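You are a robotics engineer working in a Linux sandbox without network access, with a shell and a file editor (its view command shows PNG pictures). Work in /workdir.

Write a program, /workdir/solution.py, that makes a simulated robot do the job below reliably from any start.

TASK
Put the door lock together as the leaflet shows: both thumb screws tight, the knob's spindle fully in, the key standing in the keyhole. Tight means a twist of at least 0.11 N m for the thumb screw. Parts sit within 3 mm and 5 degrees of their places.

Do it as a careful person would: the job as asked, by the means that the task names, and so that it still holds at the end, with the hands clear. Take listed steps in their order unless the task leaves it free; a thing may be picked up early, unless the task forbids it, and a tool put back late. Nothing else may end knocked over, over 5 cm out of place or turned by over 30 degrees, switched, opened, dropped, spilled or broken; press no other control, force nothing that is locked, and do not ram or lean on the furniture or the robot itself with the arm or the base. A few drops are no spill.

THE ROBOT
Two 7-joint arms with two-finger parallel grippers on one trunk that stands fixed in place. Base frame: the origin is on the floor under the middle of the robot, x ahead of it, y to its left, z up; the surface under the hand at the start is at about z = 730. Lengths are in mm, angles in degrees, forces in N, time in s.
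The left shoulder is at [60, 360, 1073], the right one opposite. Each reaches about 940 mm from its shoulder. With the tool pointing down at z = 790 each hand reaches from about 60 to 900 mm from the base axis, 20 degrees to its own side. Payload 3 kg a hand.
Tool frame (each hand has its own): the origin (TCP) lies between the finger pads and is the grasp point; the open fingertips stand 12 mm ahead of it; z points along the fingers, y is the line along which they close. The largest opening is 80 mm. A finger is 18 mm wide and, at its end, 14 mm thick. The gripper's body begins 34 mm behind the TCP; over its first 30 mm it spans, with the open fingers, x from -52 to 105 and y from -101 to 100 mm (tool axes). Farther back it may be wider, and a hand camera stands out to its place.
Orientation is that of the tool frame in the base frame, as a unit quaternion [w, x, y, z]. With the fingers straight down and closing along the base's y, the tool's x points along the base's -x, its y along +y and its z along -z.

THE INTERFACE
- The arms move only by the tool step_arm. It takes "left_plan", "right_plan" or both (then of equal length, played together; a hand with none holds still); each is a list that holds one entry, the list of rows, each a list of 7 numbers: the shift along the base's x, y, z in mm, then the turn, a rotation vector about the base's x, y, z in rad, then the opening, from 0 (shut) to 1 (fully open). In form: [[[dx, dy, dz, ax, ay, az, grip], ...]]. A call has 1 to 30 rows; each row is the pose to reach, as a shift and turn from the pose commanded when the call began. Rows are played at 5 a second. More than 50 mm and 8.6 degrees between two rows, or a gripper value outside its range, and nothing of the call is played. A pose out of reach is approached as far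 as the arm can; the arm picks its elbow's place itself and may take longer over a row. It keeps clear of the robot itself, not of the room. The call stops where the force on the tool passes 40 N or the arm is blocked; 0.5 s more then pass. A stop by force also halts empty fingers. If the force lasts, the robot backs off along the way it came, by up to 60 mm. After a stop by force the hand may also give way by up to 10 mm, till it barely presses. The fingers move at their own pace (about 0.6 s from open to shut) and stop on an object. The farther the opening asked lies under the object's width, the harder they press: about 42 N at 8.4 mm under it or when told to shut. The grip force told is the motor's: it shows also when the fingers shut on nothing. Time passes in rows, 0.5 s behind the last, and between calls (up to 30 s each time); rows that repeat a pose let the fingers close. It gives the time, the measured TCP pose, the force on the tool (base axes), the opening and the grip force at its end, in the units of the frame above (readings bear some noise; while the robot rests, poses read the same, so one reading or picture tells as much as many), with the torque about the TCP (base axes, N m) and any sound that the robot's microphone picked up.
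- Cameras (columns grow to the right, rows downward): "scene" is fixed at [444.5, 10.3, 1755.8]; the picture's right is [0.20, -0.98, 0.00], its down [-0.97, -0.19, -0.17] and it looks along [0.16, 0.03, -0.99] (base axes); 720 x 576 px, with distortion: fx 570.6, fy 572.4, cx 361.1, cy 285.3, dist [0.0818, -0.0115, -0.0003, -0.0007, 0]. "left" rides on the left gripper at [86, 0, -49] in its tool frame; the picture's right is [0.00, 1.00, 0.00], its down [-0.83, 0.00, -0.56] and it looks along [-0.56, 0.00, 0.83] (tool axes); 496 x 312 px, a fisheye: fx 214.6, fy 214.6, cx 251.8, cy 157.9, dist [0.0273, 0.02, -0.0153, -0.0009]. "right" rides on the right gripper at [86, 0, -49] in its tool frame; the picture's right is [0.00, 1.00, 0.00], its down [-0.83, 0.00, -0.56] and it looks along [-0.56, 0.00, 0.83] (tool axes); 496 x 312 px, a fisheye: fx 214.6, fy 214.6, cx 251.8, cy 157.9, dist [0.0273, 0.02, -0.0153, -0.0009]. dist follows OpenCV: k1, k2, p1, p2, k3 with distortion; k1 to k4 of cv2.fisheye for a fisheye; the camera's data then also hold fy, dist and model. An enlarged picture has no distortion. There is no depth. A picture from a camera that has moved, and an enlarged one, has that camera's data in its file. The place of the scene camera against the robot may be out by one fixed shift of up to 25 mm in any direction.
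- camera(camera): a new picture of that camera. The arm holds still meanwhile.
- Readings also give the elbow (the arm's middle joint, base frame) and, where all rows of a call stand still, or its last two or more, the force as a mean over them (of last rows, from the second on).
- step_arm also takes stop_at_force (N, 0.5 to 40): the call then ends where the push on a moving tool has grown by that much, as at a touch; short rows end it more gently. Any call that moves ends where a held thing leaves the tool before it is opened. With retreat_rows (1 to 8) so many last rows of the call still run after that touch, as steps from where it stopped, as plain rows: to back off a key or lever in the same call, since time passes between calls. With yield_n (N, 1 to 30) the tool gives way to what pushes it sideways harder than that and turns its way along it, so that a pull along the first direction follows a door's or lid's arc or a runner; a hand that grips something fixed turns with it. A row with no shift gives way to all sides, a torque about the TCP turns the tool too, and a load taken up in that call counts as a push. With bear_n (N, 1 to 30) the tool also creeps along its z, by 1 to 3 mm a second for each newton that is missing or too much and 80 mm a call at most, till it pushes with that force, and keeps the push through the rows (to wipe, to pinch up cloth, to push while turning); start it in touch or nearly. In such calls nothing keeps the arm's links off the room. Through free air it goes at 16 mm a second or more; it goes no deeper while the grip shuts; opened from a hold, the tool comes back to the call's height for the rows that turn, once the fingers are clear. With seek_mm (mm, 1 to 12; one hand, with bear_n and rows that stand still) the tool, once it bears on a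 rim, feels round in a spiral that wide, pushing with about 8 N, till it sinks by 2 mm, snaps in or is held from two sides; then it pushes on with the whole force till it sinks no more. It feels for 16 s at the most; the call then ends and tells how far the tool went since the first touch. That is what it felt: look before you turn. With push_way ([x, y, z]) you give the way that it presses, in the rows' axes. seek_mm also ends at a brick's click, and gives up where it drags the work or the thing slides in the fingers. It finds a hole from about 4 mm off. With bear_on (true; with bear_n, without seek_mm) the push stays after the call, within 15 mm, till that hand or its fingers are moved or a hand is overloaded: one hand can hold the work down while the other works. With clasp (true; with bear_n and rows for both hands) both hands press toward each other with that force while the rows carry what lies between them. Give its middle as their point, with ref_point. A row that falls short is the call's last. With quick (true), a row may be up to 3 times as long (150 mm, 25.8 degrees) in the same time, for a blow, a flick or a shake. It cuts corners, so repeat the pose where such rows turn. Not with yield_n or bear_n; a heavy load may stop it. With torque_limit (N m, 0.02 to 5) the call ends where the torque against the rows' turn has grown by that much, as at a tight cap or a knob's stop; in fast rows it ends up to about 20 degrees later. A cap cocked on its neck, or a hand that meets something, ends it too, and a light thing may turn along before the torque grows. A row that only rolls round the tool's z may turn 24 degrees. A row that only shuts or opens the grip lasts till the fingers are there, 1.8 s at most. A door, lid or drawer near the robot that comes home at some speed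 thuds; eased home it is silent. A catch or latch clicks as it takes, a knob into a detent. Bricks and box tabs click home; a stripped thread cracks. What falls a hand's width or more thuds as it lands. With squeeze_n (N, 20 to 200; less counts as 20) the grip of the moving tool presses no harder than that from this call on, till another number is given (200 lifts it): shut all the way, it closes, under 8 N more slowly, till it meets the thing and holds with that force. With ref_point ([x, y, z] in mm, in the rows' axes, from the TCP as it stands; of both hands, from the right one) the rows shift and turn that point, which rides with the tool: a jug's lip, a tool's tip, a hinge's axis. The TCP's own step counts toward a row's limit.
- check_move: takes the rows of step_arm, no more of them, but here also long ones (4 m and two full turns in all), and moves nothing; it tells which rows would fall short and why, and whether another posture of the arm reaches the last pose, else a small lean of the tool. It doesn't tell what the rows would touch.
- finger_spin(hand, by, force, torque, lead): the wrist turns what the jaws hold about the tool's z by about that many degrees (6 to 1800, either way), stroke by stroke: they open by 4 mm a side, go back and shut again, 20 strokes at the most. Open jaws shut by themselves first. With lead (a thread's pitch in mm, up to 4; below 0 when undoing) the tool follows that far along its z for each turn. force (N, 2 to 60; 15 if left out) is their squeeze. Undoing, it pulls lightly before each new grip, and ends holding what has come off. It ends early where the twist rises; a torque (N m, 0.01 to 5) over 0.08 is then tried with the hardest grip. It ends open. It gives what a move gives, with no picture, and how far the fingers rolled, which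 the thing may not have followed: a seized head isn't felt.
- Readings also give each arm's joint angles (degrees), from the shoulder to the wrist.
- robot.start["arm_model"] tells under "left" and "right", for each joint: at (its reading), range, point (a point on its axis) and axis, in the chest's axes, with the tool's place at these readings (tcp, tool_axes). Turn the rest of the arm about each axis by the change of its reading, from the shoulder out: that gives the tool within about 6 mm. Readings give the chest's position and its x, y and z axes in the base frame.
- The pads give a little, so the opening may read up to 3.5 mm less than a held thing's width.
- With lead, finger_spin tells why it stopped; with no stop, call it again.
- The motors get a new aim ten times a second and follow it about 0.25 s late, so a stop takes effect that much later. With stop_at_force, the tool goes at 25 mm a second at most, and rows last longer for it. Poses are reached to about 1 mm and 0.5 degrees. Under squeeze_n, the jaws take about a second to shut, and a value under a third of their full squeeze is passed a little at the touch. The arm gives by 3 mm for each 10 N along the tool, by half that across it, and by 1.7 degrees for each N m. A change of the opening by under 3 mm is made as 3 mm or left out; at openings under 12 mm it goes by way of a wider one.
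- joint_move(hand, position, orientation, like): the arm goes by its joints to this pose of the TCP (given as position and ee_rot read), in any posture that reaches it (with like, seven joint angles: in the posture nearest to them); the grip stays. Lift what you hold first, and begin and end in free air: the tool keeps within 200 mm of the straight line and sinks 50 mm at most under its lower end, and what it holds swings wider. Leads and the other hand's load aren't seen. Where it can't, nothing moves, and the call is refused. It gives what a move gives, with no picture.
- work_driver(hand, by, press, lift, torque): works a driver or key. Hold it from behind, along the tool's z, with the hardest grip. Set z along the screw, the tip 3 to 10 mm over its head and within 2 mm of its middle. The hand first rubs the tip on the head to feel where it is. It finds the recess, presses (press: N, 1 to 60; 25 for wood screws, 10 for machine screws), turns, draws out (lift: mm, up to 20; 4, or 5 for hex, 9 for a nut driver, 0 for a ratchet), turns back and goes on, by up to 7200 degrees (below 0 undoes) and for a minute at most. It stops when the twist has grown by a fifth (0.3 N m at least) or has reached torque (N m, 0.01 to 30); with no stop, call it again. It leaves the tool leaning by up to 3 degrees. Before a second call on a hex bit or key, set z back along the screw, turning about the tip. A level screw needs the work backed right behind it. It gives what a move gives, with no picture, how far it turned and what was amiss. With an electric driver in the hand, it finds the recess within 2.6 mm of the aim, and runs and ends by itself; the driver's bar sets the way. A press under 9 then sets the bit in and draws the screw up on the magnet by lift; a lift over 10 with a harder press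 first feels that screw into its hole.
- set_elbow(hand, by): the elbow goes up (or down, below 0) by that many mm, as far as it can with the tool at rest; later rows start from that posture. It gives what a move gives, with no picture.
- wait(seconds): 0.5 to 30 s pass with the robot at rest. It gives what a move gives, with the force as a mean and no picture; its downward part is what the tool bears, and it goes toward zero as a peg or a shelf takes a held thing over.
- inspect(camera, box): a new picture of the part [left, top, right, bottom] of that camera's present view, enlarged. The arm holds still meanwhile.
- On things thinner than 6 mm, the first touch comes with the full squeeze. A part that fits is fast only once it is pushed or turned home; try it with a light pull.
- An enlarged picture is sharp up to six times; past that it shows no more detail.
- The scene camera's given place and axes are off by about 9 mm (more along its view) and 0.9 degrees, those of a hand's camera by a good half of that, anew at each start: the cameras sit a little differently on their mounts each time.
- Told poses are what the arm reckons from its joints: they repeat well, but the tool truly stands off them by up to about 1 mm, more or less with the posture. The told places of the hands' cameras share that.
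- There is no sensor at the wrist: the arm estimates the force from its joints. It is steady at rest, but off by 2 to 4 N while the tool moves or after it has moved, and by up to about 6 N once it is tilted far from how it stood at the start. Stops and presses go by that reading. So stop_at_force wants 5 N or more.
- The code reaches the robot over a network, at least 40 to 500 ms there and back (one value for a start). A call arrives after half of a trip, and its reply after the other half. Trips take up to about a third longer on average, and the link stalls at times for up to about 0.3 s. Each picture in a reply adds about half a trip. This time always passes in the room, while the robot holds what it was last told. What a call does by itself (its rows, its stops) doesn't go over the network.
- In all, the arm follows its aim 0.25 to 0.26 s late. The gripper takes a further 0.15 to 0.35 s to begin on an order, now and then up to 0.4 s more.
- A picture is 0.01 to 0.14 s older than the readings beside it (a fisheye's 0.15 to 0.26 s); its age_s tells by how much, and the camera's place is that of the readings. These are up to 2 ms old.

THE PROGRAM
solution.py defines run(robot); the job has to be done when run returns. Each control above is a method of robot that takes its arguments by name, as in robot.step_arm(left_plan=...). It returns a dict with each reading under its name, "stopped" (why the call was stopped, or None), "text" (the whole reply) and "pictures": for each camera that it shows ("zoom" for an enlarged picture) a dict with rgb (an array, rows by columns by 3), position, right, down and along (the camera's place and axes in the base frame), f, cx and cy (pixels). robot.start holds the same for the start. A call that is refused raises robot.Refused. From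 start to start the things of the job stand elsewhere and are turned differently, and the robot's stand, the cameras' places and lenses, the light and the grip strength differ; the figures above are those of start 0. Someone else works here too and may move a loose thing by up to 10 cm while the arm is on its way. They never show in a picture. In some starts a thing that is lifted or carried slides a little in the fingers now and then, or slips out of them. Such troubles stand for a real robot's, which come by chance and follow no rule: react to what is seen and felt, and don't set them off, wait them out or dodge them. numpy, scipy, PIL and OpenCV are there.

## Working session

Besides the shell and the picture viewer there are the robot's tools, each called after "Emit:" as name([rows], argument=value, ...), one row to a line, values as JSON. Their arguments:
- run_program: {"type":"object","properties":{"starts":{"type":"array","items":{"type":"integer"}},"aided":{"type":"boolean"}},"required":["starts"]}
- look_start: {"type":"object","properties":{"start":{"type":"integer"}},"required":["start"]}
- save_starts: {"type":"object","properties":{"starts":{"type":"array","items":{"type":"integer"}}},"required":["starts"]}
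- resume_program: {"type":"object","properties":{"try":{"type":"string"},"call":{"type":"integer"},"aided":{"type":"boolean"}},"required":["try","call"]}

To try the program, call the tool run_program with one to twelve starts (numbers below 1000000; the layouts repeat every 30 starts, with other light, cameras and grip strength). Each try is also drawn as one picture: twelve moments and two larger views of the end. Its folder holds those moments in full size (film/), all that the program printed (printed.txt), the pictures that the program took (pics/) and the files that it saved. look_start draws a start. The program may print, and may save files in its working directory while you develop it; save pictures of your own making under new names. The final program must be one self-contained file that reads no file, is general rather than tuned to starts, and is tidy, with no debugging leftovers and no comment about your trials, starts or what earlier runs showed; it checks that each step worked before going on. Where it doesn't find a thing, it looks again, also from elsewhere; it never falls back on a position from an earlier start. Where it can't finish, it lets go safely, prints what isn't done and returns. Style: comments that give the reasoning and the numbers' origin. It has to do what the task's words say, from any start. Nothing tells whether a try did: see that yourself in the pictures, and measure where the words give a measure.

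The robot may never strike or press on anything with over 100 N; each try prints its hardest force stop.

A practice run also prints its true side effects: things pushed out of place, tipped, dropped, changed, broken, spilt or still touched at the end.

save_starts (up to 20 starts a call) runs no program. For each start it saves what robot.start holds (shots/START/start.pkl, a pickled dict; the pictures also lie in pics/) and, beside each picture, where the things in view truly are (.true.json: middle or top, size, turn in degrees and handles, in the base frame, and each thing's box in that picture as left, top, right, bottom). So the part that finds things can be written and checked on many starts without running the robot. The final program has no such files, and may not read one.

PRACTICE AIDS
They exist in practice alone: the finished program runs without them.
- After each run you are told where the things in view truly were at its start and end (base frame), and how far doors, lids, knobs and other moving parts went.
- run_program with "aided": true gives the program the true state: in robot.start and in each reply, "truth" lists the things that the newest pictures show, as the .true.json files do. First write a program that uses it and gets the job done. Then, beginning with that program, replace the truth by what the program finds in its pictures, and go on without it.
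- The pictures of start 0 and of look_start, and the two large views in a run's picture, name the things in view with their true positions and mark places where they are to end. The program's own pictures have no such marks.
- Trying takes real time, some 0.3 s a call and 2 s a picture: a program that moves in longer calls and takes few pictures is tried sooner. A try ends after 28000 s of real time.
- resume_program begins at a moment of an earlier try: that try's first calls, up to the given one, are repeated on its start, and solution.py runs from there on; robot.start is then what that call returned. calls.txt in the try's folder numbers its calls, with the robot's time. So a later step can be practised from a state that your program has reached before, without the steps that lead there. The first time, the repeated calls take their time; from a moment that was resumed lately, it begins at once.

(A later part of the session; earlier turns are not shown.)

```bash
cd /workdir; cat dev/p1_geom.py dev/p2_view.py
```

```text
import copy
import itertools
import math

import cv2
import numpy as np
from numpy.lib.stride_tricks import sliding_window_view
from scipy.ndimage import distance_transform_edt
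from scipy.optimize import least_squares
from scipy.spatial import ConvexHull
from scipy.spatial.distance import cdist
from scipy.spatial.transform import Rotation

# ----------------------------------------------------------------------------
# Rigid poses: 4 x 4 matrices, lengths in mm, angles in degrees.
# ----------------------------------------------------------------------------


def pose(x=0.0, y=0.0, z=0.0, yaw=0.0, pitch=0.0, roll=0.0):
    T = np.eye(4)
    T[:3, :3] = Rotation.from_euler("ZYX", [yaw, pitch, roll], degrees=True).as_matrix()
    T[:3, 3] = x, y, z
    return T


def nudge(v):
    """The pose of a shift v[:3] and a rotation vector v[3:]."""
    T = np.eye(4)
    T[:3, :3] = cv2.Rodrigues(np.radians(np.asarray(v[3:], float)))[0]
    T[:3, 3] = v[:3]
    return T


def twist(T):
    """The inverse of nudge."""
    return np.r_[T[:3, 3], Rotation.from_matrix(T[:3, :3]).as_rotvec(degrees=True)]


def inv(T):
    out = np.eye(4)
    out[:3, :3] = T[:3, :3].T
    out[:3, 3] = -T[:3, :3].T @ T[:3, 3]
    return out


def apply(T, points):
    return np.asarray(points, float) @ T[:3, :3].T + T[:3, 3]


def norm(v):
    return float(np.linalg.norm(v))


def wrap(angle, period=360.0):
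    return (angle + period / 2) % period - period / 2


def yaw_of(T):
    return math.degrees(math.atan2(T[1, 0] - T[0, 1], T[0, 0] + T[1, 1]))


def gap(A, B, points):
    """How far the points of a thing move at most between poses A and B."""
    return float(np.linalg.norm(apply(A, points) - apply(B, points), axis=1).max())


def tilt_of(T):
    return math.degrees(math.acos(min(1.0, max(-1.0, T[2, 2]))))


# ----------------------------------------------------------------------------
# Solids with flat faces. A solid is a list of faces, a face a list of loops.
# ----------------------------------------------------------------------------


def circle(r, x=0.0, y=0.0, n=20):
    a = np.arange(n) * 2 * np.pi / n
    return np.c_[x + r * np.cos(a), y + r * np.sin(a)]


def rect(x0, x1, y0, y1):
    return np.array([[x0, y0], [x1, y0], [x1, y1], [x0, y1]], float)


def walls(rings):
    return [[np.array([a[i - 1], a[i], b[i], b[i - 1]])] for a, b in zip(rings, rings[1:]) for i in range(len(a))]


def loft(levels, holes=()):
    """The solid through (outline, z) levels from below; holes are given the same way."""
    faces, bottom, top = [], [], []
    for k, stack in enumerate([levels, *holes]):
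        rings = [np.c_[np.asarray(line, float), np.full(len(line), z)] for line, z in stack]
        counterclockwise = cv2.contourArea(np.float32(rings[0][:, :2]), True) > 0
        if counterclockwise != (k == 0):
            rings = [ring[::-1] for ring in rings]
        faces += walls(rings)
        bottom.append(rings[0][::-1])
        top.append(rings[-1])
    return faces + [bottom, top]


def prism(outline, z0, z1, *holes):
    return loft([(outline, z0), (outline, z1)], [[(h, z0), (h, z1)] for h in holes])


def box(x0, x1, y0, y1, z0, z1):
    return prism(rect(x0, x1, y0, y1), z0, z1)


def lathe(profile, x=0.0, y=0.0, bore=0.0, n=20):
    """The solid of revolution of (radius, z) points, with a bore of that radius."""
    hole = [[(circle(bore, x, y, n), profile[i][1]) for i in (0, -1)]] if bore else []
    return loft([(circle(r, x, y, n), z) for r, z in profile], hole)


def wire(path, r):
    """A round wire along a path that is nowhere upright."""
    path = np.array(path, float)
    rings = []
    for point, run in zip(path, np.gradient(path, axis=0)):
        side = np.cross(run, [0, 0, 1])
        rings.append(point + circle(r, n=12) @ [side / norm(side), np.cross(run, side) / norm(run) / norm(side)])
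    return walls(rings) + [[rings[0][::-1]], [rings[-1]]]


def placed(T, solid):
    return [[apply(T, loop) for loop in face] for face in solid]


class Shape:
    """Solids joined into one thing, sorted by their look: brass, grey (iron, steel, paper) or wood."""

    def __init__(self, brass=(), grey=(), wood=()):
        self.faces, sides, owner, normals, edges, pairs = [], [], [], [], [], []
        for look, solid in [(k, solid) for k, group in enumerate((brass, grey, wood)) for solid in group]:
            unpaired = {}
            for face in solid:
                number = len(normals)
                self.faces.append((face, look))
                area = np.cross(face[0], np.roll(face[0], -1, 0)).sum(0)
                normals.append(area / (norm(area) + 1e-12))
                for loop in face:
                    for a, b in zip(loop, np.roll(loop, -1, 0)):
                        sides.append((a, b))
                        owner.append(number)
                        other = unpaired.pop((b.tobytes(), a.tobytes()), None)
                        if other is None:
                            unpaired[a.tobytes(), b.tobytes()] = number
                        else:
                            edges.append((a, b))
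                            pairs.append((other, number))
        self.sides, self.owner = np.array(sides), np.array(owner)
        self.normals, self.edges, self.pairs = np.array(normals), np.array(edges), np.array(pairs)
        first = np.unique(self.owner, return_index=True)[1]
        self.offsets = (self.sides[first, 0] * self.normals).sum(1)
        # Facets of round faces meet at 30 degrees or less and draw no line.
        self.sharp = (self.normals[self.pairs[:, 0]] * self.normals[self.pairs[:, 1]]).sum(1) < 0.82
        self.points = np.unique(self.sides[:, 0].round(2), axis=0)
        self.middle = (self.points.min(0) + self.points.max(0)) / 2
        self.radius = float(np.linalg.norm(self.points - self.middle, axis=1).max())

    def relief(self, T, cell, border=8):
        """This shape at T from above: the first cell's number, and each cell's height and look (-1: none)."""
        ends = apply(T, self.points)[:, :2]
        first = np.floor((ends.min(0) - border) / cell).astype(int)
        size = np.ceil((ends.max(0) + border) / cell).astype(int) - first + 1
        heights, looks = np.full(size[::-1], -1e3, np.float32), np.full(size[::-1], -1, np.int8)
        for (face, look), normal in zip(self.faces, self.normals @ T[:3, :3].T):
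            if normal[2] > 0.02:
                loops = [apply(T, loop) for loop in face]
                cells = [loop[:, :2] / cell - first for loop in loops]
                low, high = np.floor(cells[0].min(0)).astype(int), np.ceil(cells[0].max(0)).astype(int) + 1
                mask = np.zeros((high - low)[::-1], np.uint8)
                cv2.fillPoly(mask, [np.int32(np.rint((c - low) * 16)) for c in cells], 1, shift=4)
                x, y = ((np.arange(low[k], high[k]) + first[k]) * cell for k in (0, 1))
                z = (normal @ loops[0][0] - normal[0] * x - normal[1] * y[:, None]) / normal[2]
                z = np.clip(z, loops[0][:, 2].min(), loops[0][:, 2].max())
                window = np.s_[low[1]:high[1], low[0]:high[0]]
                above = (mask > 0) & (z > heights[window])
                heights[window][above], looks[window][above] = z[above], look
        return first, heights, looks

    def resting(self, up):
        """The pose in which this shape stands on z = 0 with that direction of its own pointing up."""
        T = nudge(np.r_[0, 0, 0, Rotation.align_vectors([[0, 0, 1]], [up])[0].as_rotvec(degrees=True)])
        return pose(z=-apply(T, self.points)[:, 2].min()) @ T

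    def facing(self, eye):
        return self.normals @ eye > self.offsets

    def hides(self, eye, points):
        """Which of the points lie behind this shape, seen from eye (all in its own frame)."""
        hidden = np.zeros(len(points), bool)
        keep = self.facing(eye)[self.owner]
        if not len(points) or not keep.any():
            return hidden
        faces, first = np.unique(self.owner[keep], return_index=True)
        rays = points - eye
        # Crossing counts in a picture plane that is square to the line of sight.
        along = (self.middle - eye) / norm(self.middle - eye)
        right = np.cross(along, [0.36, 0.48, 0.8])
        axes = np.array([right, np.cross(along, right), along]).T
        ends, seen = (self.sides[keep] - eye) @ axes, rays @ axes
        ends = np.float32(ends[..., :2] / np.maximum(ends[..., 2:], 1.0))
        near = np.flatnonzero(seen[:, 2] > 1.0)
        uv = np.float32(seen[near, :2] / seen[near, 2:])
        inside = ((uv > ends.min((0, 1))) & (uv < ends.max((0, 1)))).all(1)
        near, uv = near[inside], uv[inside]
        if not len(near):
            return hidden
        (u0, v0), (u1, v1), u, v = ends[:, 0].T, ends[:, 1].T, uv[:, :1], uv[:, 1:]
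        crosses = ((v0 > v) != (v1 > v)) & (((u1 - u0) * (v - v0) > (u - u0) * (v1 - v0)) == (v1 > v0))
        covered = np.logical_xor.reduceat(crosses, first, axis=1)
        behind = points[near] @ self.normals[faces].T < self.offsets[faces] - 0.15
        hidden[near] = (covered & behind).any(1)
        return hidden

    def outline(self, eye, step):
        """Edge numbers and places along them, every step mm on the lines that eye would see."""
        front = self.facing(eye)[self.pairs]
        drawn = np.flatnonzero((front[:, 0] != front[:, 1]) | (self.sharp & front.any(1)))
        run = self.edges[drawn, 1] - self.edges[drawn, 0]
        sight = self.edges[drawn].mean(1) - eye
        length = np.linalg.norm(np.cross(run, sight), axis=1) / np.linalg.norm(sight, axis=1)
        total = np.cumsum(length)
        marks = np.arange(step / 2, total[-1], step)
        k = np.searchsorted(total, marks)
        return drawn[k], np.clip(1 - (total[k] - marks) / length[k], 0.02, 0.98)

    def at(self, edge, t):
        """Points and directions for what outline gave."""
        run = self.edges[edge, 1] - self.edges[edge, 0]
        return self.edges[edge, 0] + run * t[:, None], run / np.linalg.norm(run, axis=1, keepdims=True)
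# ----------------------------------------------------------------------------
# Seeing. The parts are shiny and mirror the table, so their colour says
# little; they are found and measured by laying their edges on the pictures'.
# ----------------------------------------------------------------------------

# The hand camera in the tool frame, from the robot's data sheet.
MOUNT = np.eye(4)
MOUNT[:3, :3] = Rotation.from_matrix([[0, -0.8268, -0.5625], [1, 0, 0], [0, -0.5625, 0.8268]]).as_matrix()
MOUNT[:3, 3] = 86, 0, -48.7
BINS = 8  # edge directions that are told apart when searching


def edge_maps(tone, level):
    """Per edge direction, how much each pixel looks like such an edge (0 to 1); level is a half-sure slope."""
    gx, gy = (cv2.Sobel(tone, cv2.CV_32F, *order, scale=1 / 8) for order in ((1, 0), (0, 1)))
    add = np.ones((1, 3), np.float32)
    xx, yy, xy = (cv2.transform(product, add) for product in (gx * gx, gy * gy, gx * gy))
    angles = np.arange(BINS) * 2 * np.pi / BINS
    scale = 1 / (xx + yy + level ** 2)
    c, s = (xx - yy) * scale, 2 * xy * scale
    return np.array([np.maximum(math.cos(a) * c + math.sin(a) * s, 0) for a in angles])


def tolerant(maps, radius):
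    """Edge maps that forgive a miss by radius pixels, but still like a hit best."""
    disc = cv2.getStructuringElement(cv2.MORPH_ELLIPSE, (2 * radius + 1,) * 2)
    return np.array([cv2.blur(cv2.dilate(m, disc), (radius | 1,) * 2) for m in maps])


def colour(tone):
    """Red over blue and red over green, which do not change with the brightness, and blue itself."""
    logs = np.log(np.maximum(np.exp(tone) - 17, 1))
    return np.dstack([logs[..., :1] - logs[..., :0:-1], logs[..., 2]])


def direction_bin(normal):
    return np.rint(np.arctan2(normal[..., 1], normal[..., 0]) * BINS / np.pi).astype(int) % BINS


class View:
    """An enlarged (pinhole) picture of a hand camera."""

    def __init__(self, picture, arm):
        self.rgb, self.f, self.arm = picture["rgb"], picture["f"], arm
        self.centre = np.array([picture["cx"], picture["cy"]], float)
        self.told = np.eye(4)
        axes = np.array([picture["right"], picture["down"], picture["along"]], float).T
        self.told[:3, :3] = Rotation.from_matrix(axes).as_matrix()
        self.told[:3, 3] = picture["position"]
        self.tool = self.told @ inv(MOUNT)
        self.blockers = []  # (shape, pose) of the fingers and of what they held
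        # Logarithms make an edge on black iron count like one on bright brass.
        self.tone = cv2.GaussianBlur(np.log(np.float32(self.rgb) + 25), (0, 0), 0.7)
        self.maps = {}

    @property
    def camera(self):
        return self.told @ self.arm.mounting

    def pixels(self, points):
        """Where points of the camera's frame show."""
        return self.f * points[..., :2] / np.maximum(points[..., 2:], 1.0) + self.centre

    def shows(self, uv, margin=4):
        return ((uv > margin) & (uv < np.array(self.rgb.shape[1::-1]) - 1 - margin)).all(-1)

    def lines(self, T, points, directions):
        """Camera coordinates, pixels and picture normals of edge points of a thing at T."""
        seen = inv(self.camera) @ T
        local = apply(seen, points)
        uv = self.pixels(local)
        run = self.pixels(local + 0.1 * directions @ seen[:3, :3].T) - uv
        run /= np.linalg.norm(run, axis=1, keepdims=True) + 1e-9
        return local, uv, np.c_[-run[:, 1], run[:, 0]]

    def samples(self, shape, T, others=(), spacing=4.0):
        """Points and directions, some pixels apart, on those edges of shape at T that show here."""
        camera = self.camera
        middle = apply(inv(camera) @ T, shape.middle)
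        step = spacing * max(middle[2], 40.0) / self.f
        points, directions = shape.at(*shape.outline((inv(T) @ camera)[:3, 3], step))
        world = apply(T, points)
        local = apply(inv(camera), world)
        keep = np.flatnonzero(self.shows(self.pixels(local)) & (local[:, 2] > 10))
        for other, where in [(shape, T), *others, *self.blockers]:
            if other is not shape or where is T:
                back = inv(where)
                keep = keep[~other.hides(apply(back, camera[:3, 3]), apply(back, world[keep]))]
        return points[keep], directions[keep]

    def nearest_edges(self, uv, normal, reach):
        """The picture's edge next to each sample: its offset in pixels, and how sure it is."""
        offsets = np.arange(-reach - 2, reach + 3, dtype=np.float32)
        run = np.c_[normal[:, 1], -normal[:, 0]]
        profile = 0
        for side in (-1.5, 0, 1.5):
            grid = np.float32((uv + side * run)[:, None] + offsets[None, :, None] * normal[:, None])
            profile = profile + cv2.remap(self.tone, grid, None, cv2.INTER_LINEAR,
                                          borderMode=cv2.BORDER_REPLICATE) / 3
        slope = np.linalg.norm(profile[:, 2:] - profile[:, :-2], axis=2) / 2
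< truncated lines 335-382 >
...os((6, 6)), 0.0
    for reach in reaches:
        T = frame @ nudge(v) @ local
        information, pull, support = np.zeros((6, 6)), np.zeros(6), 0.0
        for view, (points, directions) in used:
            seen, uv, normal = view.lines(T, points, directions)
            pixel = seen[:, 2] / view.f  # mm per pixel
            span = int(np.clip(round(reach / pixel.mean()), 2, 24))
            offset, sure = view.nearest_edges(uv, normal, span)
            across = np.c_[normal, -(normal * seen[:, :2]).sum(1) / seen[:, 2]]
            across = across @ (inv(view.camera) @ frame)[:3, :3]
            J = np.c_[across, np.radians(np.cross(apply(inv(frame) @ T, points) - v[:3], across))]
            # However many samples a picture gives, the shapes are good to about 0.05 mm only.
            variance = (0.05 ** 2 + (0.1 * pixel.mean()) ** 2) * max(len(points), 100)
            weight = sure / (1 + (offset / max(0.7, 0.3 * span)) ** 2) ** 2 / variance
            information += J.T @ (J * weight[:, None])
            pull += J.T @ (weight * offset * pixel)
            support += (sure * np.exp(-(offset / np.maximum(0.4 / pixel, 1.0)) ** 2)).sum() / count
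        v += np.linalg.solve(information + prior, pull - prior @ v)
    return Fit(frame @ nudge(v) @ local, support, information, count)


def likely_twists(shape, T, views, spread, frame, others, count):
    """The twists within two spreads that lay the edges best, by a random search that narrows down."""
    local = inv(frame) @ T
    tables = []
    for view in views:
        points, directions = view.samples(shape, T, others, 6.0)
        if len(points) >= 8:
            pick = np.unique(np.linspace(0, len(points) - 1, max(60, 240 // len(views))).astype(int))
            seen, _, normal = view.lines(T, points[pick], directions[pick])
            tables.append((view, np.float32(apply(local, points[pick])), direction_bin(normal), seen[:, 2].mean()))
    if not tables:
        return [np.zeros(6)]
    rng = np.random.default_rng(1)
    twists = np.r_[np.zeros((1, 6)), rng.uniform(-2, 2, (1500, 6)) * spread]
    arm = np.r_[np.ones(3), np.full(3, np.radians(np.linalg.norm(apply(local, shape.points), axis=1).max()))]
    slack = max(0.3 * (spread * arm).max(), 0.6)
    for scatter in (0.35, 0.2, 0.1, 0):
        turns = Rotation.from_rotvec(twists[:, 3:], degrees=True).as_matrix()
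        score = 0
        for view, points, bins, depth in tables:
            seen = inv(view.camera) @ frame
            moved = np.float32(seen[:3, :3] @ turns) @ points.T + np.float32(apply(seen, twists[:, :3]))[..., None]
            uv = moved[:, :2] * np.float32(view.f / 2) / np.maximum(moved[:, 2:], 1) + np.float32(view.centre / 2)[:, None]
            uv = np.clip(uv, 0, 247).astype(np.int32)
            score = score + view.response(slack * view.f / depth)[bins, uv[:, 1], uv[:, 0]].sum(1, dtype=float)
        twists = twists[np.argsort(-score * (1 - 0.004 * np.square(twists / spread).sum(1)))[:40]]
        if scatter:
            twists = np.r_[twists, np.repeat(twists, 14, 0) + rng.normal(0, scatter, (560, 6)) * spread]
            slack = max(0.6 * slack, 0.5)
    chosen = []
    for v in twists:
        if all(np.abs((v - other) * arm).max() > 1.5 for other in chosen):
            chosen.append(v)
    return chosen[:count]


def measure(shape, T, views, spread, others=(), frame=None, tries=2):
    """The pose near T that the views support best. spread tells how far off T may be
    (mm along and degrees about the axes of frame: level, through the thing's middle, if left out)."""
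    frame = pose(*apply(T, shape.middle)) if frame is None else frame
    spread = np.array(spread, float)
    starts = likely_twists(shape, T, views, spread, frame, others, tries)
    return max((refine(shape, T, views, spread, frame, v, others) for v in starts), key=lambda fit: fit.support)


def best_yaw(shape, T, views, others=()):
    """A round thing's edges fit at any yaw, so all of them are tried for the rest of it."""
    spread = np.array([0.3, 0.3, 0.3, 0.3, 0.3, 4])
    return max((refine(shape, T @ pose(yaw=yaw), views, spread, T, others=others) for yaw in range(0, 360, 10)),
               key=lambda fit: fit.support)


def spindle_votes(T, view):
    """The yaw of the camera about the knob at T; and for each half degree from there up to 90, how well the picture
    shows the end edges of the square spindle. Their slopes tell its yaw; the long edges are too rounded for that."""
    x, y, _ = apply(inv(T), view.camera[:3, 3])
    facing, edge, scores = math.degrees(math.atan2(y, x)), np.linspace((3.9, -2.9, 0.2), (3.9, 2.9, 0.2), 30), []
    for yaw in np.arange(-90, 90, 0.5):
        seen, uv, normal = view.lines(T @ pose(yaw=facing + yaw), edge, np.tile([0, 1, 0], (30, 1)))
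        offsets = np.arange(-1.4, 1.4, 0.03)[:, None, None] * view.f / seen[0, 2]
        profile = cv2.remap(view.tone, np.float32(uv + offsets * normal), None, cv2.INTER_CUBIC)
        # An edge that is seen nearly end on tells nothing.
        scores.append(np.linalg.norm(profile[4:] - profile[:-4], axis=2).mean(1).max() * np.clip((75 - abs(yaw)) / 15, 0, 1))
    return facing, np.log(np.add(scores[:180], scores[180:]) + 1e-6)


def any_poses(shape, views, near, floor, others, count):
    """Rough poses, all different, for a thing that lies anyhow over the floor, its middle within 24 mm of near."""
    cell = max(1.4, shape.radius / 20)
    places = np.mgrid[-24:24:cell, -24:24:cell, 1:56:1.3 * cell].reshape(3, -1).T + [*near[:2], floor]
    centre = places.mean(0)
    # So many random turns that the next one moves the thing's rim by about two cells.
    turns = Rotation.random(200 * math.ceil((shape.radius / cell) ** 3 / 40 + 20), random_state=1)
    matrices = np.float32(turns.as_matrix())
    # What shows of the shape from 300 sides: 48 points with their edges' directions, and the length of it all.
    sides, patterns, lengths = matrices[:300, 2], [], []
    for eye in shape.middle + 200 * sides:
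        points, directions = shape.at(*shape.outline(eye, cell / 2))
        shown = np.c_[points - shape.middle, directions][~shape.hides(eye, points)]
        patterns.append(shown[np.linspace(0, len(shown) - 1, 48).astype(int)].reshape(96, 3))
        lengths.append(len(shown))
    patterns, weights, tables = np.float32(patterns), np.sqrt(np.float32(lengths)), []
    for view in views:
        back = inv(view.camera)
        middle = apply(back, centre)
        scale = cell * view.f / middle[2]  # pixels to a cell
        shifts = np.rint((view.pixels(apply(back, places)) - view.pixels(middle)) / scale).astype(int)
        span, rim = np.abs(shifts).max(), int(1.5 * shape.radius / cell)
        maps = view.unexplained(others, view.pixels(middle), scale, span + rim)
        tables.append((view, back, middle, scale, rim, sliding_window_view(maps, (2 * span + 1,) * 2, (1, 2)), shifts + span))
    best, where = [], []
    for chunk in matrices.reshape(-1, 200, 3, 3):
        score = 0
        for view, back, middle, scale, rim, windows, shifts in tables:
            side = (((view.camera[:3, 3] - centre) @ chunk) @ sides.T).argmax(1)
            seen = patterns[side] @ (back[:3, :3] @ chunk).transpose(0, 2, 1)
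            uv = view.pixels(middle + seen[:, ::2])
            bins = direction_bin((view.pixels(middle + seen[:, ::2] + 0.1 * seen[:, 1::2]) - uv) @ [[0, 1], [-1, 0]])
            u, v = np.clip(np.rint((uv - view.pixels(middle)) / scale) + rim, 0, 2 * rim).astype(int).transpose(2, 0, 1)
            # Bare wood scores about 20 of 100 a point, and a long outline that fits says more than a short one.
            hits = (windows[bins, v, u].sum(1, np.int16) - 20 * 48) * weights[side, None, None]
            score = score + hits.transpose(1, 2, 0).copy()[shifts[:, 1], shifts[:, 0]]
        best += list(score.max(0))
        where += list(places[score.argmax(0)])
    best, where, found = np.array(best), np.array(where), []
    for _ in range(count):
        k = best.argmax()
        alike = (matrices[:, :, 2] @ matrices[k, :, 2] > 0.96) & (np.linalg.norm(where - where[k], axis=1) < 8)
        best[alike] = -np.inf
        found.append(nudge(np.r_[where[k], turns[k].as_rotvec(degrees=True)]) @ pose(*-shape.middle))
    return found


class Chart:
    """Views from above, laid over each other at any height, to search an area for a shape."""

    CELL = 2  # mm

    def __init__(self, views, table, area):
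        self.views, self.table, self.levels = views, table, {}
        self.origin = np.array([area[0], area[2]], float)
        self.size = np.array([area[1] - area[0], area[3] - area[2]], int) // self.CELL
        self.allowed = np.ones(self.size[::-1], bool)

    def rectified(self, view, height):
        """(first cell, tone at 1 mm a pixel, mask) of the level plane at that height."""
        camera = view.camera
        corners = (np.array([[0, 0], [495, 0], [0, 495], [495, 495]]) - view.centre) / view.f
        rays = np.c_[corners, np.ones(4)] @ camera[:3, :3].T
        ground = camera[:2, 3] + rays[:, :2] * (camera[2, 3] - self.table - height) / np.maximum(-rays[:, 2:], 0.1)
        first, last = (np.clip((ends - self.origin) // self.CELL, 0, self.size).astype(int)
                       for ends in (ground.min(0), ground.max(0)))
        if (last - first).min() < 4:
            return None
        seen = inv(camera) @ pose(*(self.origin + first * self.CELL), self.table + height)
        H = np.array([[view.f, 0, view.centre[0]], [0, view.f, view.centre[1]], [0, 0, 1]]) @ seen[:3, [0, 1, 3]]
        size, flags = tuple((last - first) * self.CELL), cv2.INTER_LINEAR | cv2.WARP_INVERSE_MAP
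        mask = np.pad(np.ones((488, 488), np.float32), 4)
        for shape, where in view.blockers:
            outline = view.pixels(apply(inv(camera) @ where, shape.points))
            cv2.fillConvexPoly(mask, cv2.convexHull(np.int32(np.clip(outline, -5000, 5000))), 0)
        mask = cv2.warpPerspective(cv2.erode(mask, np.ones((5, 5))), H, size, flags=flags)
        return first, cv2.warpPerspective(view.tone, H, size, flags=flags, borderMode=cv2.BORDER_REPLICATE), mask

    def level(self, height, slack=1):
        """Maps of that height, averaged over the views so that only what lies there agrees:
        edges by direction, then how much each cell looks like brass, grey, wood and paper."""
        if (height, slack) not in self.levels:
            total = np.zeros((BINS + 4, *self.size[::-1]), np.float32)
            seen = np.zeros(self.size[::-1], np.float32)
            for view in self.views:
                found = self.rectified(view, height)
                if found:
                    (i, j), tone, mask = found
                    # With more or less sheen, wood changes a third as much in red over green as in red over blue.
                    # Brass is yellower than that, the floor redder. Paper is grey, and no darker in blue than wood.
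                    warm, red, blue = np.moveaxis(colour(tone) - view.arm.wood, -1, 0)
                    grey, yellow = np.clip(-warm / 0.2 - 0.7, 0, 1), warm / 3 - red
                    brass = np.clip(yellow / 0.05 - 0.7, 0, 1) * (1 - grey)
                    looks = np.array([brass, grey, (1 - brass - grey) * (yellow > -0.06), grey * (blue > -0.2)])
                    maps = np.r_[tolerant(edge_maps(tone, 0.1), slack), looks][:, ::self.CELL, ::self.CELL]
                    mask = mask[::self.CELL, ::self.CELL]
                    total[:, j:j + mask.shape[0], i:i + mask.shape[1]] += maps * mask
                    seen[j:j + mask.shape[0], i:i + mask.shape[1]] += mask
            total /= np.maximum(seen, 0.5)
            # A place with edges of every direction speaks less for any one of them.
            total[:BINS] = np.maximum(total[:BINS] - 0.3 * np.roll(total[:BINS], BINS // 2, 0), 0)
            self.levels[height, slack] = np.int8(127 * total)
        return self.levels[height, slack]

    @staticmethod
    def template(shape, lying):
        """Points, and for each its edge's direction or its look, of shape as seen from above:
        on its edges, on its faces, and just outside it (where its look should end)."""
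        def some(rows, count):
            rows = rows[rows[:, 2] < rows[:, 2].min() + 90]
            return rows[np.linspace(0, len(rows) - 1, count).astype(int)]

        eye = apply(inv(lying), [0.3, 0.2, 3000])
        points, directions = shape.at(*shape.outline(eye, 1.0))
        edges = np.c_[apply(lying, points), directions @ lying[:3, :3].T][~shape.hides(eye, points)]
        first, heights, looks = shape.relief(lying, 1.0)
        distance, nearest = distance_transform_edt(looks < 0, return_indices=True)
        y, x = np.indices(looks.shape)
        cells = np.stack([x + first[0], y + first[1], heights[tuple(nearest)], looks[tuple(nearest)]], -1)
        order = np.random.default_rng(1).permutation
        faces = np.vstack([order(cells[looks == k])[:200] for k in np.unique(looks[looks >= 0])])
        return some(edges, 72), some(faces, 36), some(order(cells[(distance > 3.5) & (distance < 7)]), 36)

    def candidates(self, shape, rest, count, slack=1, turns=(0, 360)):
        """(score, pose) of the places where shape, lying as rest says, matches best."""
        lying = pose(*-apply(rest, shape.middle)[:2]) @ rest
        edges, faces, around = self.template(shape, lying)
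        wooden = faces[0, 3] == 2  # wood on wood: there is no change of look around it
        points = np.r_[edges[:, :3], faces[:, :3], around[:0 if wooden else None, :3]]
        levels = [self.level(2 + 4 * int(z // 4), slack) for z in np.maximum(points[:, 2], 0)]
        looks = BINS + np.r_[faces[:, 3], around[:, 3]].astype(int)
        w, h = self.size
        best, yaws = np.zeros((h, w), np.int16), np.zeros((h, w), np.float32)
        step = math.degrees((1.5 + slack) / np.linalg.norm(points[:, :2], axis=1).max())
        for yaw in np.arange(*turns, min(step, 10)):
            cells = np.rint(apply(pose(yaw=yaw), points)[:, :2] / self.CELL).astype(int).tolist()
            kinds = np.r_[direction_bin(apply(pose(yaw=yaw + 90), edges[:, 3:])), looks]
            total = np.zeros((h, w), np.int16)
            for n, (maps, k, (i, j)) in enumerate(zip(levels, kinds, cells)):
                shifted = maps[k, max(0, j):h + j, max(0, i):w + i]
                total[max(0, -j):h - j, max(0, -i):w - i] += shifted if n < len(edges) + len(faces) else -shifted
            yaws[total > best] = yaw
            np.maximum(best, total, out=best)
        best *= self.allowed
        found = []
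        for _ in range(count):
            j, i = np.unravel_index(best.argmax(), best.shape)
            x, y = self.origin + self.CELL * np.array([i, j])
            found.append((best[j, i] / 127 / (len(edges) + len(faces)), pose(x, y, self.table, yaws[j, i]) @ lying))
            cv2.circle(best, (int(i), int(j)), 4 + int(shape.radius / 12), 0, -1)
        return found
```

```bash
cd /workdir; sed -n 98,152p dev/p2_view.py; cat dev/p3_models.py
```

```text
            profile = profile + cv2.remap(self.tone, grid, None, cv2.INTER_LINEAR,
                                          borderMode=cv2.BORDER_REPLICATE) / 3
        slope = np.linalg.norm(profile[:, 2:] - profile[:, :-2], axis=2) / 2
        left, mid, right = slope[:, :-2], slope[:, 1:-1], slope[:, 2:]
        offsets = offsets[2:-2] + 0.5 * (left - right) / np.minimum(left - 2 * mid + right, -1e-6)
        # Grain and wood figure stay under about 0.03 per pixel; real edges saturate the weight.
        sure = np.where((mid >= left) & (mid > right), mid ** 2 / (mid ** 2 + 0.04 ** 2), 0)
        best = np.argmax(sure * np.sqrt(mid) / (1 + (offsets / (0.5 * reach)) ** 2), axis=1)
        rows = np.arange(len(uv))
        return np.clip(offsets[rows, best], -reach, reach), sure[rows, best]

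    def response(self, radius):
        """Tolerant edge maps at half size; radius is in pixels of the full picture."""
        radius = min((1, 2, 3, 5, 8), key=lambda step: abs(step - radius / 2))
        if not self.maps:
            self.maps[0] = np.uint8(255 * edge_maps(self.tone, 0.06)).reshape(BINS, 248, 2, 248, 2).max((2, 4))
        if radius not in self.maps:
            self.maps[radius] = tolerant(self.maps[0], radius)
        return self.maps[radius]

    def unexplained(self, others, middle, scale, half):
        """Tolerant maps of the edges that the others do not account for: half cells of scale pixels around middle."""
        maps = np.uint8(100 * edge_maps(self.tone, 0.06))
        for shape, T in [*others, *self.blockers]:
            _, uv, normal = self.lines(T, *self.samples(shape, T, others, 2.0))
            for (u, v), k in zip(np.rint(uv).astype(int), direction_bin(normal)):
                maps[np.arange(k - 2, k + 3) % BINS, v - 3:v + 4, u - 3:u + 4] = 0
        warp = np.c_[scale * np.eye(2), middle - scale * half]
        maps = np.array([cv2.warpAffine(m, warp, (2 * half + 1,) * 2, flags=cv2.INTER_LINEAR | cv2.WARP_INVERSE_MAP)
                         for m in tolerant(maps, round(scale))])
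        return np.uint8(np.maximum(maps - 0.3 * np.roll(maps, BINS // 2, 0), 0))


class Fit:
    """A measured pose. support is the share of the expected edges that the pictures show."""

    def __init__(self, T, support, information, count):
        self.T, self.support, self.information, self.count = T, float(support), information, count
        # For comparing unlike poses: a quarter of any outline finds some edge by chance.
        self.evidence = (self.support - 0.25) * math.sqrt(count)


def refine(shape, T, views, spread, frame, start=np.zeros(6), others=(), reaches=(1.6, 1.0, 0.6, 0.45)):
    """Least squares on the edges. The pose is T moved by a twist in frame, whose standard
    deviations beforehand are spread; each round looks for edges within its reach (mm)."""
    local, v = inv(frame) @ T, np.array(start, float)
    prior = np.diag(1 / np.square(spread))
    samples = [view.samples(shape, frame @ nudge(v) @ local, others) for view in views]
    used = [(view, s) for view, s in zip(views, samples) if len(s[0]) >= 12]
    count = sum(len(s[0]) for _, s in used)
    information, support = np.zeros((6, 6)), 0.0
    for reach in reaches:
        T = frame @ nudge(v) @ local
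        information, pull, support = np.zeros((6, 6)), np.zeros(6), 0.0
        for view, (points, directions) in used:
# ----------------------------------------------------------------------------
# The lock's parts, as measured in close pictures (to about 0.1 mm). Each has
# its origin on its underside and its axes along the case's when it is in place.
# ----------------------------------------------------------------------------

FLOOR, RIM = 2.7, 20.5  # top of the case's floor and of its walls
PIVOT, SPRING_PIN, HUB, KEYHOLE = (-18, -13), (12, 12), (-36.05, 15.05), (8, -33)
BOSSES = (60.1, 10.55), (-60.1, -37.05)
GUIDE_PINS = (-8, 16.6), (-15, 34.5), (-15, 47.7), (-33.5, 31.6), (-58.7, 41.1)


def stadium(r, x, y0, y1):
    a = np.linspace(0, np.pi, 9)
    return np.r_[np.c_[x + r * np.cos(a), y1 + r * np.sin(a)], np.c_[x - r * np.cos(a), y0 - r * np.sin(a)]]


def keyhole(x, y):
    a = np.linspace(-2.55, 2.55, 13)
    return np.r_[np.c_[x - 3.8 * np.sin(a), y + 3.8 * np.cos(a)], [(x - 2.1, y - 13.2), (x + 2.1, y - 13.2)]]


CASE = Shape(grey=[
    prism([(76, -55), (76, -27.7), (73.2, -27.7), (73.2, -52.2), (-73.2, -52.2), (-73.2, 52.2), (73.2, 52.2),
           (73.2, 45.8), (76, 45.8), (76, 55), (-76, 55), (-76, -55)], 0, RIM),
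    box(73.2, 76, 1.7, 22.4, 0, RIM), box(-74, 76, -53, 53, 0, FLOOR),
    *(lathe([(5.5, FLOOR), (5.5, 20.35)], *at, bore=2.5) for at in BOSSES),
    *(lathe([(2.6, FLOOR), (2.6, 21.25), (1.6, 24.25)], *at, n=14) for at in (PIVOT, SPRING_PIN)),
    *(lathe([(2, FLOOR), (2, 10.8), (1, 13.8)], *at, n=14) for at in GUIDE_PINS),
    lathe([(11.8, FLOOR), (11.8, 6.15)], *HUB, bore=9.55, n=24),
    lathe([(5.35, FLOOR), (5.35, 5.75)], *KEYHOLE, bore=3.7)])

DEAD_BOLT = Shape(
    brass=[box(22.2, 60, -13.7, 13.7, 0, 14.8), box(38, 44.1, -18, -13.7, 0, 11.9)],
    grey=[prism(rect(-58, 22.2, -10, 10), 0, 2.85, rect(-49.4, -32, -3.3, 3.3)),
          lathe([(2.4, 2.85), (2.4, 11.55), (1.4, 14.55)], n=14)])

LEVER = Shape(brass=[prism(
    [(-6.9, 5.9), (30.3, 10.9), (60, 10.9), (60, -10.9), (36, -10.9), (24, -4.9), (12.2, -7.4), (-6.9, -4.9)],
    0, 2.85, circle(3.2, n=16),
    [(42.5, -3.35), (50.5, -3.35), (50.5, -6.6), (55.25, -6.6), (55.25, 6.6), (50.5, 6.6), (50.5, 3.35), (42.5, 3.35)])])

LATCH_BOLT = Shape(
    brass=[placed(pose(roll=90), prism([(0, 0), (36.2, 0), (36.2, 2.3), (25.1, 14.4), (0, 14.4)], -11, 11)),
           box(14.9, 19.8, -14.9, -11, 0, 11.5)],
    grey=[prism([(-108, 10.9), (-108, -6.7), (-101.3, -6.7), (-101.3, 3.3), (0, 3.3), (0, 10.9)], 0, 8.6)])

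FOLLOWER = Shape(brass=[
    prism(circle(8.9, n=24), 0, 16.7, rect(-4.67, 4.67, -4.67, 4.67)),
    placed(pose(yaw=23.2), prism(np.r_[stadium(2.5, 0, 0, 18.3)[:9], [(-2.5, 7.9), (2.5, 7.9)]], 4.25, 10))])

SPRING = Shape(grey=[
    wire([(5.1 * math.cos(a), 5.1 * math.sin(a), 1.7 + 0.393 * a) for a in np.linspace(0, 10 * math.pi, 66)], 1.1),
    wire([(-1.9, -5.3, 2.05), (-24.05, 0.7, 2.05)], 0.87), wire([(5.6, 3.03, 3.1), (37.8, 16.14, 3.1)], 0.87)])

COVER = Shape(
    brass=[prism(rect(-73, 73, -51.9, 51.9), 3, 3.05, rect(-72.25, 72.25, -51.15, 51.15)),
           lathe([(16.1, 3), (16.1, 3.7), (13, 5.27), (12.6, 5.3), (12.6, 11.4), (11.6, 13.8)], *HUB, bore=6.4, n=24),
           prism(stadium(7.5, 8, -43, -32.1), 3, 3.25, keyhole(*KEYHOLE))],
    grey=[prism(rect(-75.8, 75.8, -54.8, 54.8), 0, 3, *(circle(3.25, *at, 14) for at in (PIVOT, SPRING_PIN)),
                *(circle(3, *at, 14) for at in BOSSES))])

SCREW = Shape(brass=[lathe([(1.5, 0), (2.25, 1), (2.25, 9)], n=14), lathe([(5.6, 9), (8.05, 11), (8.05, 18.55), (7.07, 20)])])

SQUARE = np.array([(4, -3.2), (4, 3.2), (3.2, 4), (-3.2, 4), (-4, 3.2), (-4, -3.2), (-3.2, -4), (3.2, -4)])
KNOB = Shape(
    brass=[lathe([(11, 27.9), (11, 30.9), (8.9, 32.9), (8.9, 41.9), (18.3, 46.4), (22.7, 53.4), (23, 58.5),
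                  (21, 64.8), (15, 70.4), (7, 73), (2, 73.6)], n=24)],
    grey=[loft([(0.8 * SQUARE, 0), (SQUARE, 0.8), (SQUARE, 27.9)])])

KEY = Shape(grey=[
    lathe([(2.3, 0), (2.97, 0.7), (2.97, 41.4), (4.7, 43.4), (2.97, 45.45), (2.97, 50.5)], n=14),
    box(-1.36, 1.36, -11.95, -2.5, 5.5, 15.25),
    placed(pose(z=62.3, pitch=90), prism(circle(13.25), -2, 2, circle(8.2)))])

# What else stands on the table.
LEVER_HOLDER = Shape(wood=[box(-85, 85, -45, 45, 0, 8), *(box(x - 4, x + 4, -33, 30, 8, 20) for x in (-55, 0, 55))])
COVER_HOLDER = Shape(wood=[box(-60, 60, -40, 40, 0, 6), *(box(x - 4, x + 4, -35, 35, 6, 18) for x in (-45, 45))])
SCREW_HOLDER = Shape(wood=[prism(rect(-100, 100, -30, 30), 0, 36, circle(6.5, 75), keyhole(15, 0))])
# Kept free about the case: the palm swings 105 mm around each screw that it turns.
WORKPLACE = Shape(grey=[lathe([(112, 0), (112, 9)], *at) for at in (*BOSSES, (0, 0))])
SOMETHING = Shape(grey=[lathe([(45, 0), (45, 25)])])  # felt, but not seen
LEAFLET = Shape(grey=[placed(pose(roll=90), prism([(0, 0), (193, 0), (96, 265)], -210, 210))])
```

```bash
cd /workdir; cat dev/p4_arm.py
```

```text
# ----------------------------------------------------------------------------
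# The arms.
# ----------------------------------------------------------------------------

DOWN = pose(pitch=180)  # fingers down, the camera on the robot's side
OPEN, TIP = 80.0, 12.0  # the widest opening; how far the fingertips stand ahead of the TCP
# The finger at +y as its own camera sees it, from the pad's face: pad, tip and shank.
FINGER = [loft([(rect(-8.85, 8.85, 0, 9.5), -5.05), (rect(-7.9, 7.9, 0, 9.75), 10.95)]),
          loft([(rect(-8.85, 8.85, 9.5, 14.45), -5.05), (rect(-7.9, 7.9, 9.75, 14.65), 10.95)]),
          loft([(rect(-10.8, 10.8, 17.2, 25.1), -22.1), (rect(-8.35, 8.35, 7.05, 15.85), -5.05)])]
# What a finger hides, with a millimetre to spare.
FINGER_SHADE = Shape(grey=[loft([(rect(-12, 12, 10, 27), -40), (rect(-12, 12, 10, 27), -22),
                                 (rect(-10, 10, 4, 17), -6.2)]), box(-9.7, 9.7, -0.3, 15.5, -6.2, 11.8)])
PALM_SOLID = box(-15, 15, -100, 100, -45, -34.1)
PALM = Shape(grey=[PALM_SOLID])


def cloud(spacing, *levels):
    """Points throughout the solid through these (x0, x1, y0, y1, z) levels."""
    points = []
    for a, b in zip(levels, levels[1:]):
        for x0, x1, y0, y1, z in np.linspace(a, b, int(abs(a[4] - b[4]) / spacing / 2) + 2):
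            x, y = np.meshgrid(*(np.linspace(lo, hi, int((hi - lo) / spacing) + 2) for lo, hi in ((x0, x1), (y0, y1))))
            points.append(np.c_[x.ravel(), y.ravel(), np.full(x.size, z)])
    return np.vstack(points)


# For keeping clear of things: a finger, and the palm, plug, camera and wrist behind it.
FINGER_POINTS = cloud(2.4, (-9, 9, 0, 14.6, TIP), (-9, 9, 0, 15.9, -5), (-11, 11, 12, 26, -22))
HAND_POINTS = np.vstack([cloud(9, (-16, 16, -104, 104, -34), (-32, 32, -104, 104, -70), (-32, 32, -104, 104, -100)),
                         cloud(9, (-54, -30, -22, 22, -42), (-54, -30, -22, 22, -88)),
                         cloud(9, (73, 116, -18, 18, -47), (30, 116, -18, 18, -88)),
                         cloud(18, (-50, 50, -50, 50, -100), (-70, 70, -70, 70, -170), (-70, 70, -70, 70, -260))])


class Trouble(Exception):
    """A step did not go as planned."""


class Stuck(Exception):
    """The job cannot go on."""


def hand_at(point, heading, lean=0.0):
    """Fingers down at that point, turned to heading; a lean about the closing line lifts the camera's side."""
    return pose(*point, heading, 180 + lean)


def raised(T, by):
    return pose(z=by) @ T


def finger_poses(width):
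    return pose(y=width / 2), pose(yaw=180) @ pose(y=width / 2)


def finger_points(width):
    return np.vstack([apply(T, FINGER_POINTS) for T in finger_poses(width)])


def lean_and_heading(T):
    """A tool's orientation as a turn about the vertical followed by the shortest tilt (a rotation vector)."""
    axis = np.cross([0, 0, -1], T[:3, 2])
    tilt = axis / (norm(axis) + 1e-12) * (180 - tilt_of(T))
    return tilt, yaw_of(nudge(np.r_[0, 0, 0, -tilt]) @ T @ DOWN)


class Arm:
    def __init__(self, robot, name):
        self.robot, self.name, self.side = robot, name, 1 if name == "left" else -1
        self.lens = robot.start["pictures"][name]
        model = robot.start["arm_model"][name]
        self.shoulder = np.add(robot.start["chest position"], model["point"][0])
        self.roll_middle = -self.side * abs(np.mean(model["range"][6]))
        self.mounting = np.eye(4)  # the camera's true place against the told one
        self.wood = None  # the table's colour in this camera
        self.bias = np.zeros(3)  # from the told TCP to the one that the pictures tell, which is steadier
        self.opening = OPEN  # as asked; width is what the fingers read
        self.load, self.hold = None, None  # the thing in the fingers, and its pose in the tool frame
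        self.gripped, self.votes = 0.0, 0  # the width at which they took it; what pictures say of a spindle's yaw
        self.read(robot.start)
        self.first_posture = self.angles

    def read(self, reply):
        w, x, y, z = reply[self.name + "_ee_rot"]
        self.T = pose(*(reply[self.name + "_position"] + self.bias))
        self.T[:3, :3] = Rotation.from_quat([x, y, z, w]).as_matrix()
        self.width = reply[self.name + "_grip_width"]
        self.angles = [float(angle) for angle in reply[self.name + "_joint angles"]]
        self.reply = reply
        if self.load:
            self.load.T = self.T @ self.hold

    def call(self, control, **arguments):
        try:
            self.read(getattr(self.robot, control)(**arguments))
        except self.robot.Refused as refusal:
            raise Trouble(f"the robot refused a move ({refusal})") from None

    def grab(self, thing, hold):
        self.load, self.hold, self.gripped, self.votes = thing, hold, self.width, 0

    def holds(self):
        """Empty fingers go on to shut."""
        return self.load is not None and self.width > max(0.15, self.gripped - 6)

    def winding(self):
        """With the upper arm upright, the first and third joints share one axis. Over many moves
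        they can turn against each other till one meets its stop, and the hand then falls short."""
        return abs(self.angles[0] - self.angles[2])

    def unwind(self):
        x, y, z, w = Rotation.from_matrix(self.T[:3, :3]).as_quat().tolist()
        self.call("joint_move", hand=self.name, position=self.T[:3, 3].tolist(), orientation=[w, x, y, z],
                  like=self.first_posture[:6] + self.angles[6:])

    def roll(self, T):
        """How far from the middle of its range the last joint stands for that pose."""
        azimuth = math.degrees(math.atan2(*(T[:3, 3] - self.shoulder)[1::-1]))
        return wrap(lean_and_heading(T)[1] - azimuth - self.roll_middle), azimuth

    def spare(self, T):
        """By how many mm or degrees the pose is within reach. By the arm's model, the wrist lies
        207 mm behind the TCP and 88 mm beside the tool's axis, at most 719 mm from the shoulder."""
        offset = T[:3, 3] - 207 * T[:3, 2] - self.shoulder
        along = offset @ T[:3, 2]
        return min(719 - math.hypot(norm(offset - along * T[:3, 2]) - 88, along), 156 - abs(self.roll(T)[0]))

    def within_reach(self, T):
        """T, drawn toward the shoulder by up to 60 mm if it lies too far out."""
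        inward = (self.shoulder - T[:3, 3])[:2]
        options = (pose(*by * inward / norm(inward)) @ T for by in range(0, 61, 2))
        return next((option for option in options if self.spare(option) > 0), T)

    def outline(self):
        """Points of the hand and of its load, in the tool frame."""
        points = [HAND_POINTS, finger_points(self.width)[::3], finger_points(max(self.width, self.opening))[::3]]
        return np.vstack(points + ([apply(self.hold, self.load.kind.skin)] if self.load else []))

    def between(self, A, B, step=45.0):
        """Poses from A (left out) to B, at most step mm apart, turning the way that the last joint can."""
        (tilt_a, heading), (tilt_b, _) = lean_and_heading(A), lean_and_heading(B)
        turn = sum(self.roll(B)) - sum(self.roll(A))
        # A row may turn 8.6 degrees for its 50 mm; the first and last rows are halves, to ease in and out.
        length = max(norm(B[:3, 3] - A[:3, 3]), 5.6 * (abs(turn) + norm(tilt_b - tilt_a)))
        count = max(1, math.ceil(length / step))
        shares = np.r_[np.arange(0.5, count) / count, 1] if count > 1 else [1]
        return [nudge(np.r_[A[:3, 3] + s * (B[:3, 3] - A[:3, 3]), tilt_a + s * (tilt_b - tilt_a)])
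                @ hand_at((0, 0, 0), heading + s * turn) for s in shares]

    def play(self, poses, **options):
        """Runs through the poses; tells why it stopped early, if it did."""
        origin, poses = self.T, list(poses)
        while poses:
            rows = []
            while poses and len(rows) < 30 and not (rows and norm(rows[-1][3:6]) > 2.8):
                last = poses.pop(0)
                turn = Rotation.from_matrix(last[:3, :3] @ origin[:3, :3].T).as_rotvec()
                rows.append([float(v) for v in (*(last[:3, 3] - origin[:3, 3]), *turn, self.opening / OPEN)])
            self.call("step_arm", **{self.name + "_plan": [rows]}, **options)
            if self.reply["stopped"]:
                return self.reply["stopped"]
            origin = last
        return None

    def line(self, *goals, step=45.0):
        """Poses straight from goal to goal, with a row of rest at each, so that no corner is cut."""
        poses, start = [], self.T
        for goal in goals:
            if gap(start, goal, FINGER_POINTS[::50]) > 0.3:
                poses += self.between(start, goal, step) + [goal]
                start = goal
        return poses

    def go(self, *goals, step=45.0, **options):
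        return self.play(self.line(*goals, step=step), **options)

    def follow(self, poses):
        """As play, where nothing should be in the way."""
        stopped = self.play(poses)
        # Rows count from the commanded pose, and after a touch that lies some millimetres beyond the true one.
        if poses and not stopped and 2.5 < gap(self.T, poses[-1], FINGER_POINTS) < 9:
            stopped = self.go(poses[-1])
        if stopped or (poses and gap(self.T, poses[-1], FINGER_POINTS) > 4):
            raise Trouble(f"the {self.name} hand did not get where it was sent ({stopped})")

    def lower(self, goal, step):
        """Down to goal, stopping at a touch (7 N is just over the reading's error). Tells how far it stayed above."""
        self.go(goal, step=step, stop_at_force=7)
        return self.T[2, 3] - goal[2, 3]

    def reach(self, *goals, step=45.0):
        self.follow(self.line(*goals, step=step))

    def open_to(self, width):
        self.opening = min(width, OPEN)
        self.play([self.T] * 2)

    def window(self, middle, half):
        """An enlarged picture, given by its middle and half its width on the plane 1 ahead of the camera."""
        along = np.linspace(-0.8, 0.8, 5)
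        sides = np.array([np.c_[np.full(5, end), along][:, ::order] for end in (-1, 1) for order in (1, -1)])
        rays = middle + half * sides
        radius = np.linalg.norm(rays, axis=2, keepdims=True) + 1e-9
        angle, lens = np.arctan(radius), self.lens
        bent = angle * (1 + sum(k * angle ** (2 * n + 2) for n, k in enumerate(lens["dist"])))
        uv = np.clip(rays / radius * bent * [lens["f"], lens["fy"]] + [lens["cx"], lens["cy"]], 0, lens["rgb"].shape[1::-1])
        # The fisheye bends the square's sides; the box to ask for is the one that lies inside them.
        box = [uv[0, :, 0].max(), uv[1, :, 1].max(), uv[2, :, 0].min(), uv[3, :, 1].min()]
        view = View(self.robot.inspect(camera=self.name, box=[int(round(v)) for v in box])["pictures"]["zoom"], self)
        self.bias += 0.3 * (view.tool[:3, 3] - self.T[:3, 3])
        self.T = view.tool
        view.blockers = [(PALM, self.T), *((FINGER_SHADE, self.T @ T) for T in finger_poses(self.width))]
        if self.load:
            self.load.T = self.T @ self.hold
        return view

    def look(self, points, widest=0.46):
        """Enlarged pictures of these points of the room: as many as it takes to keep them fine.
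        Under a half width of 0.19 a picture gets no sharper."""
        local = apply(inv(self.T @ MOUNT @ self.mounting), points)
        rays = np.clip(local[:, :2] / np.maximum(local[:, 2:], 10), (-1.5, -0.85), (1.5, 0.85))
        low, size = rays.min(0) - 0.03, np.ptp(rays, axis=0) + 0.06
        counts = np.ceil(size / (2 * widest))
        tiles, shares = np.unique((rays - low) // (size / counts), axis=0, return_counts=True)
        return [self.window(np.clip(low + (tile + 0.5) * size / counts, (-1.2, -0.7), (1.2, 0.7)), max(*size / counts / 2, 0.19))
                for tile in tiles[shares > 0.04 * len(rays)]]

    def own_view(self, view):
        """The view with the tool frame for its room."""
        own = copy.copy(view)
        own.told, own.blockers = MOUNT, [(shape, inv(view.tool) @ T) for shape, T in view.blockers]
        return own
```

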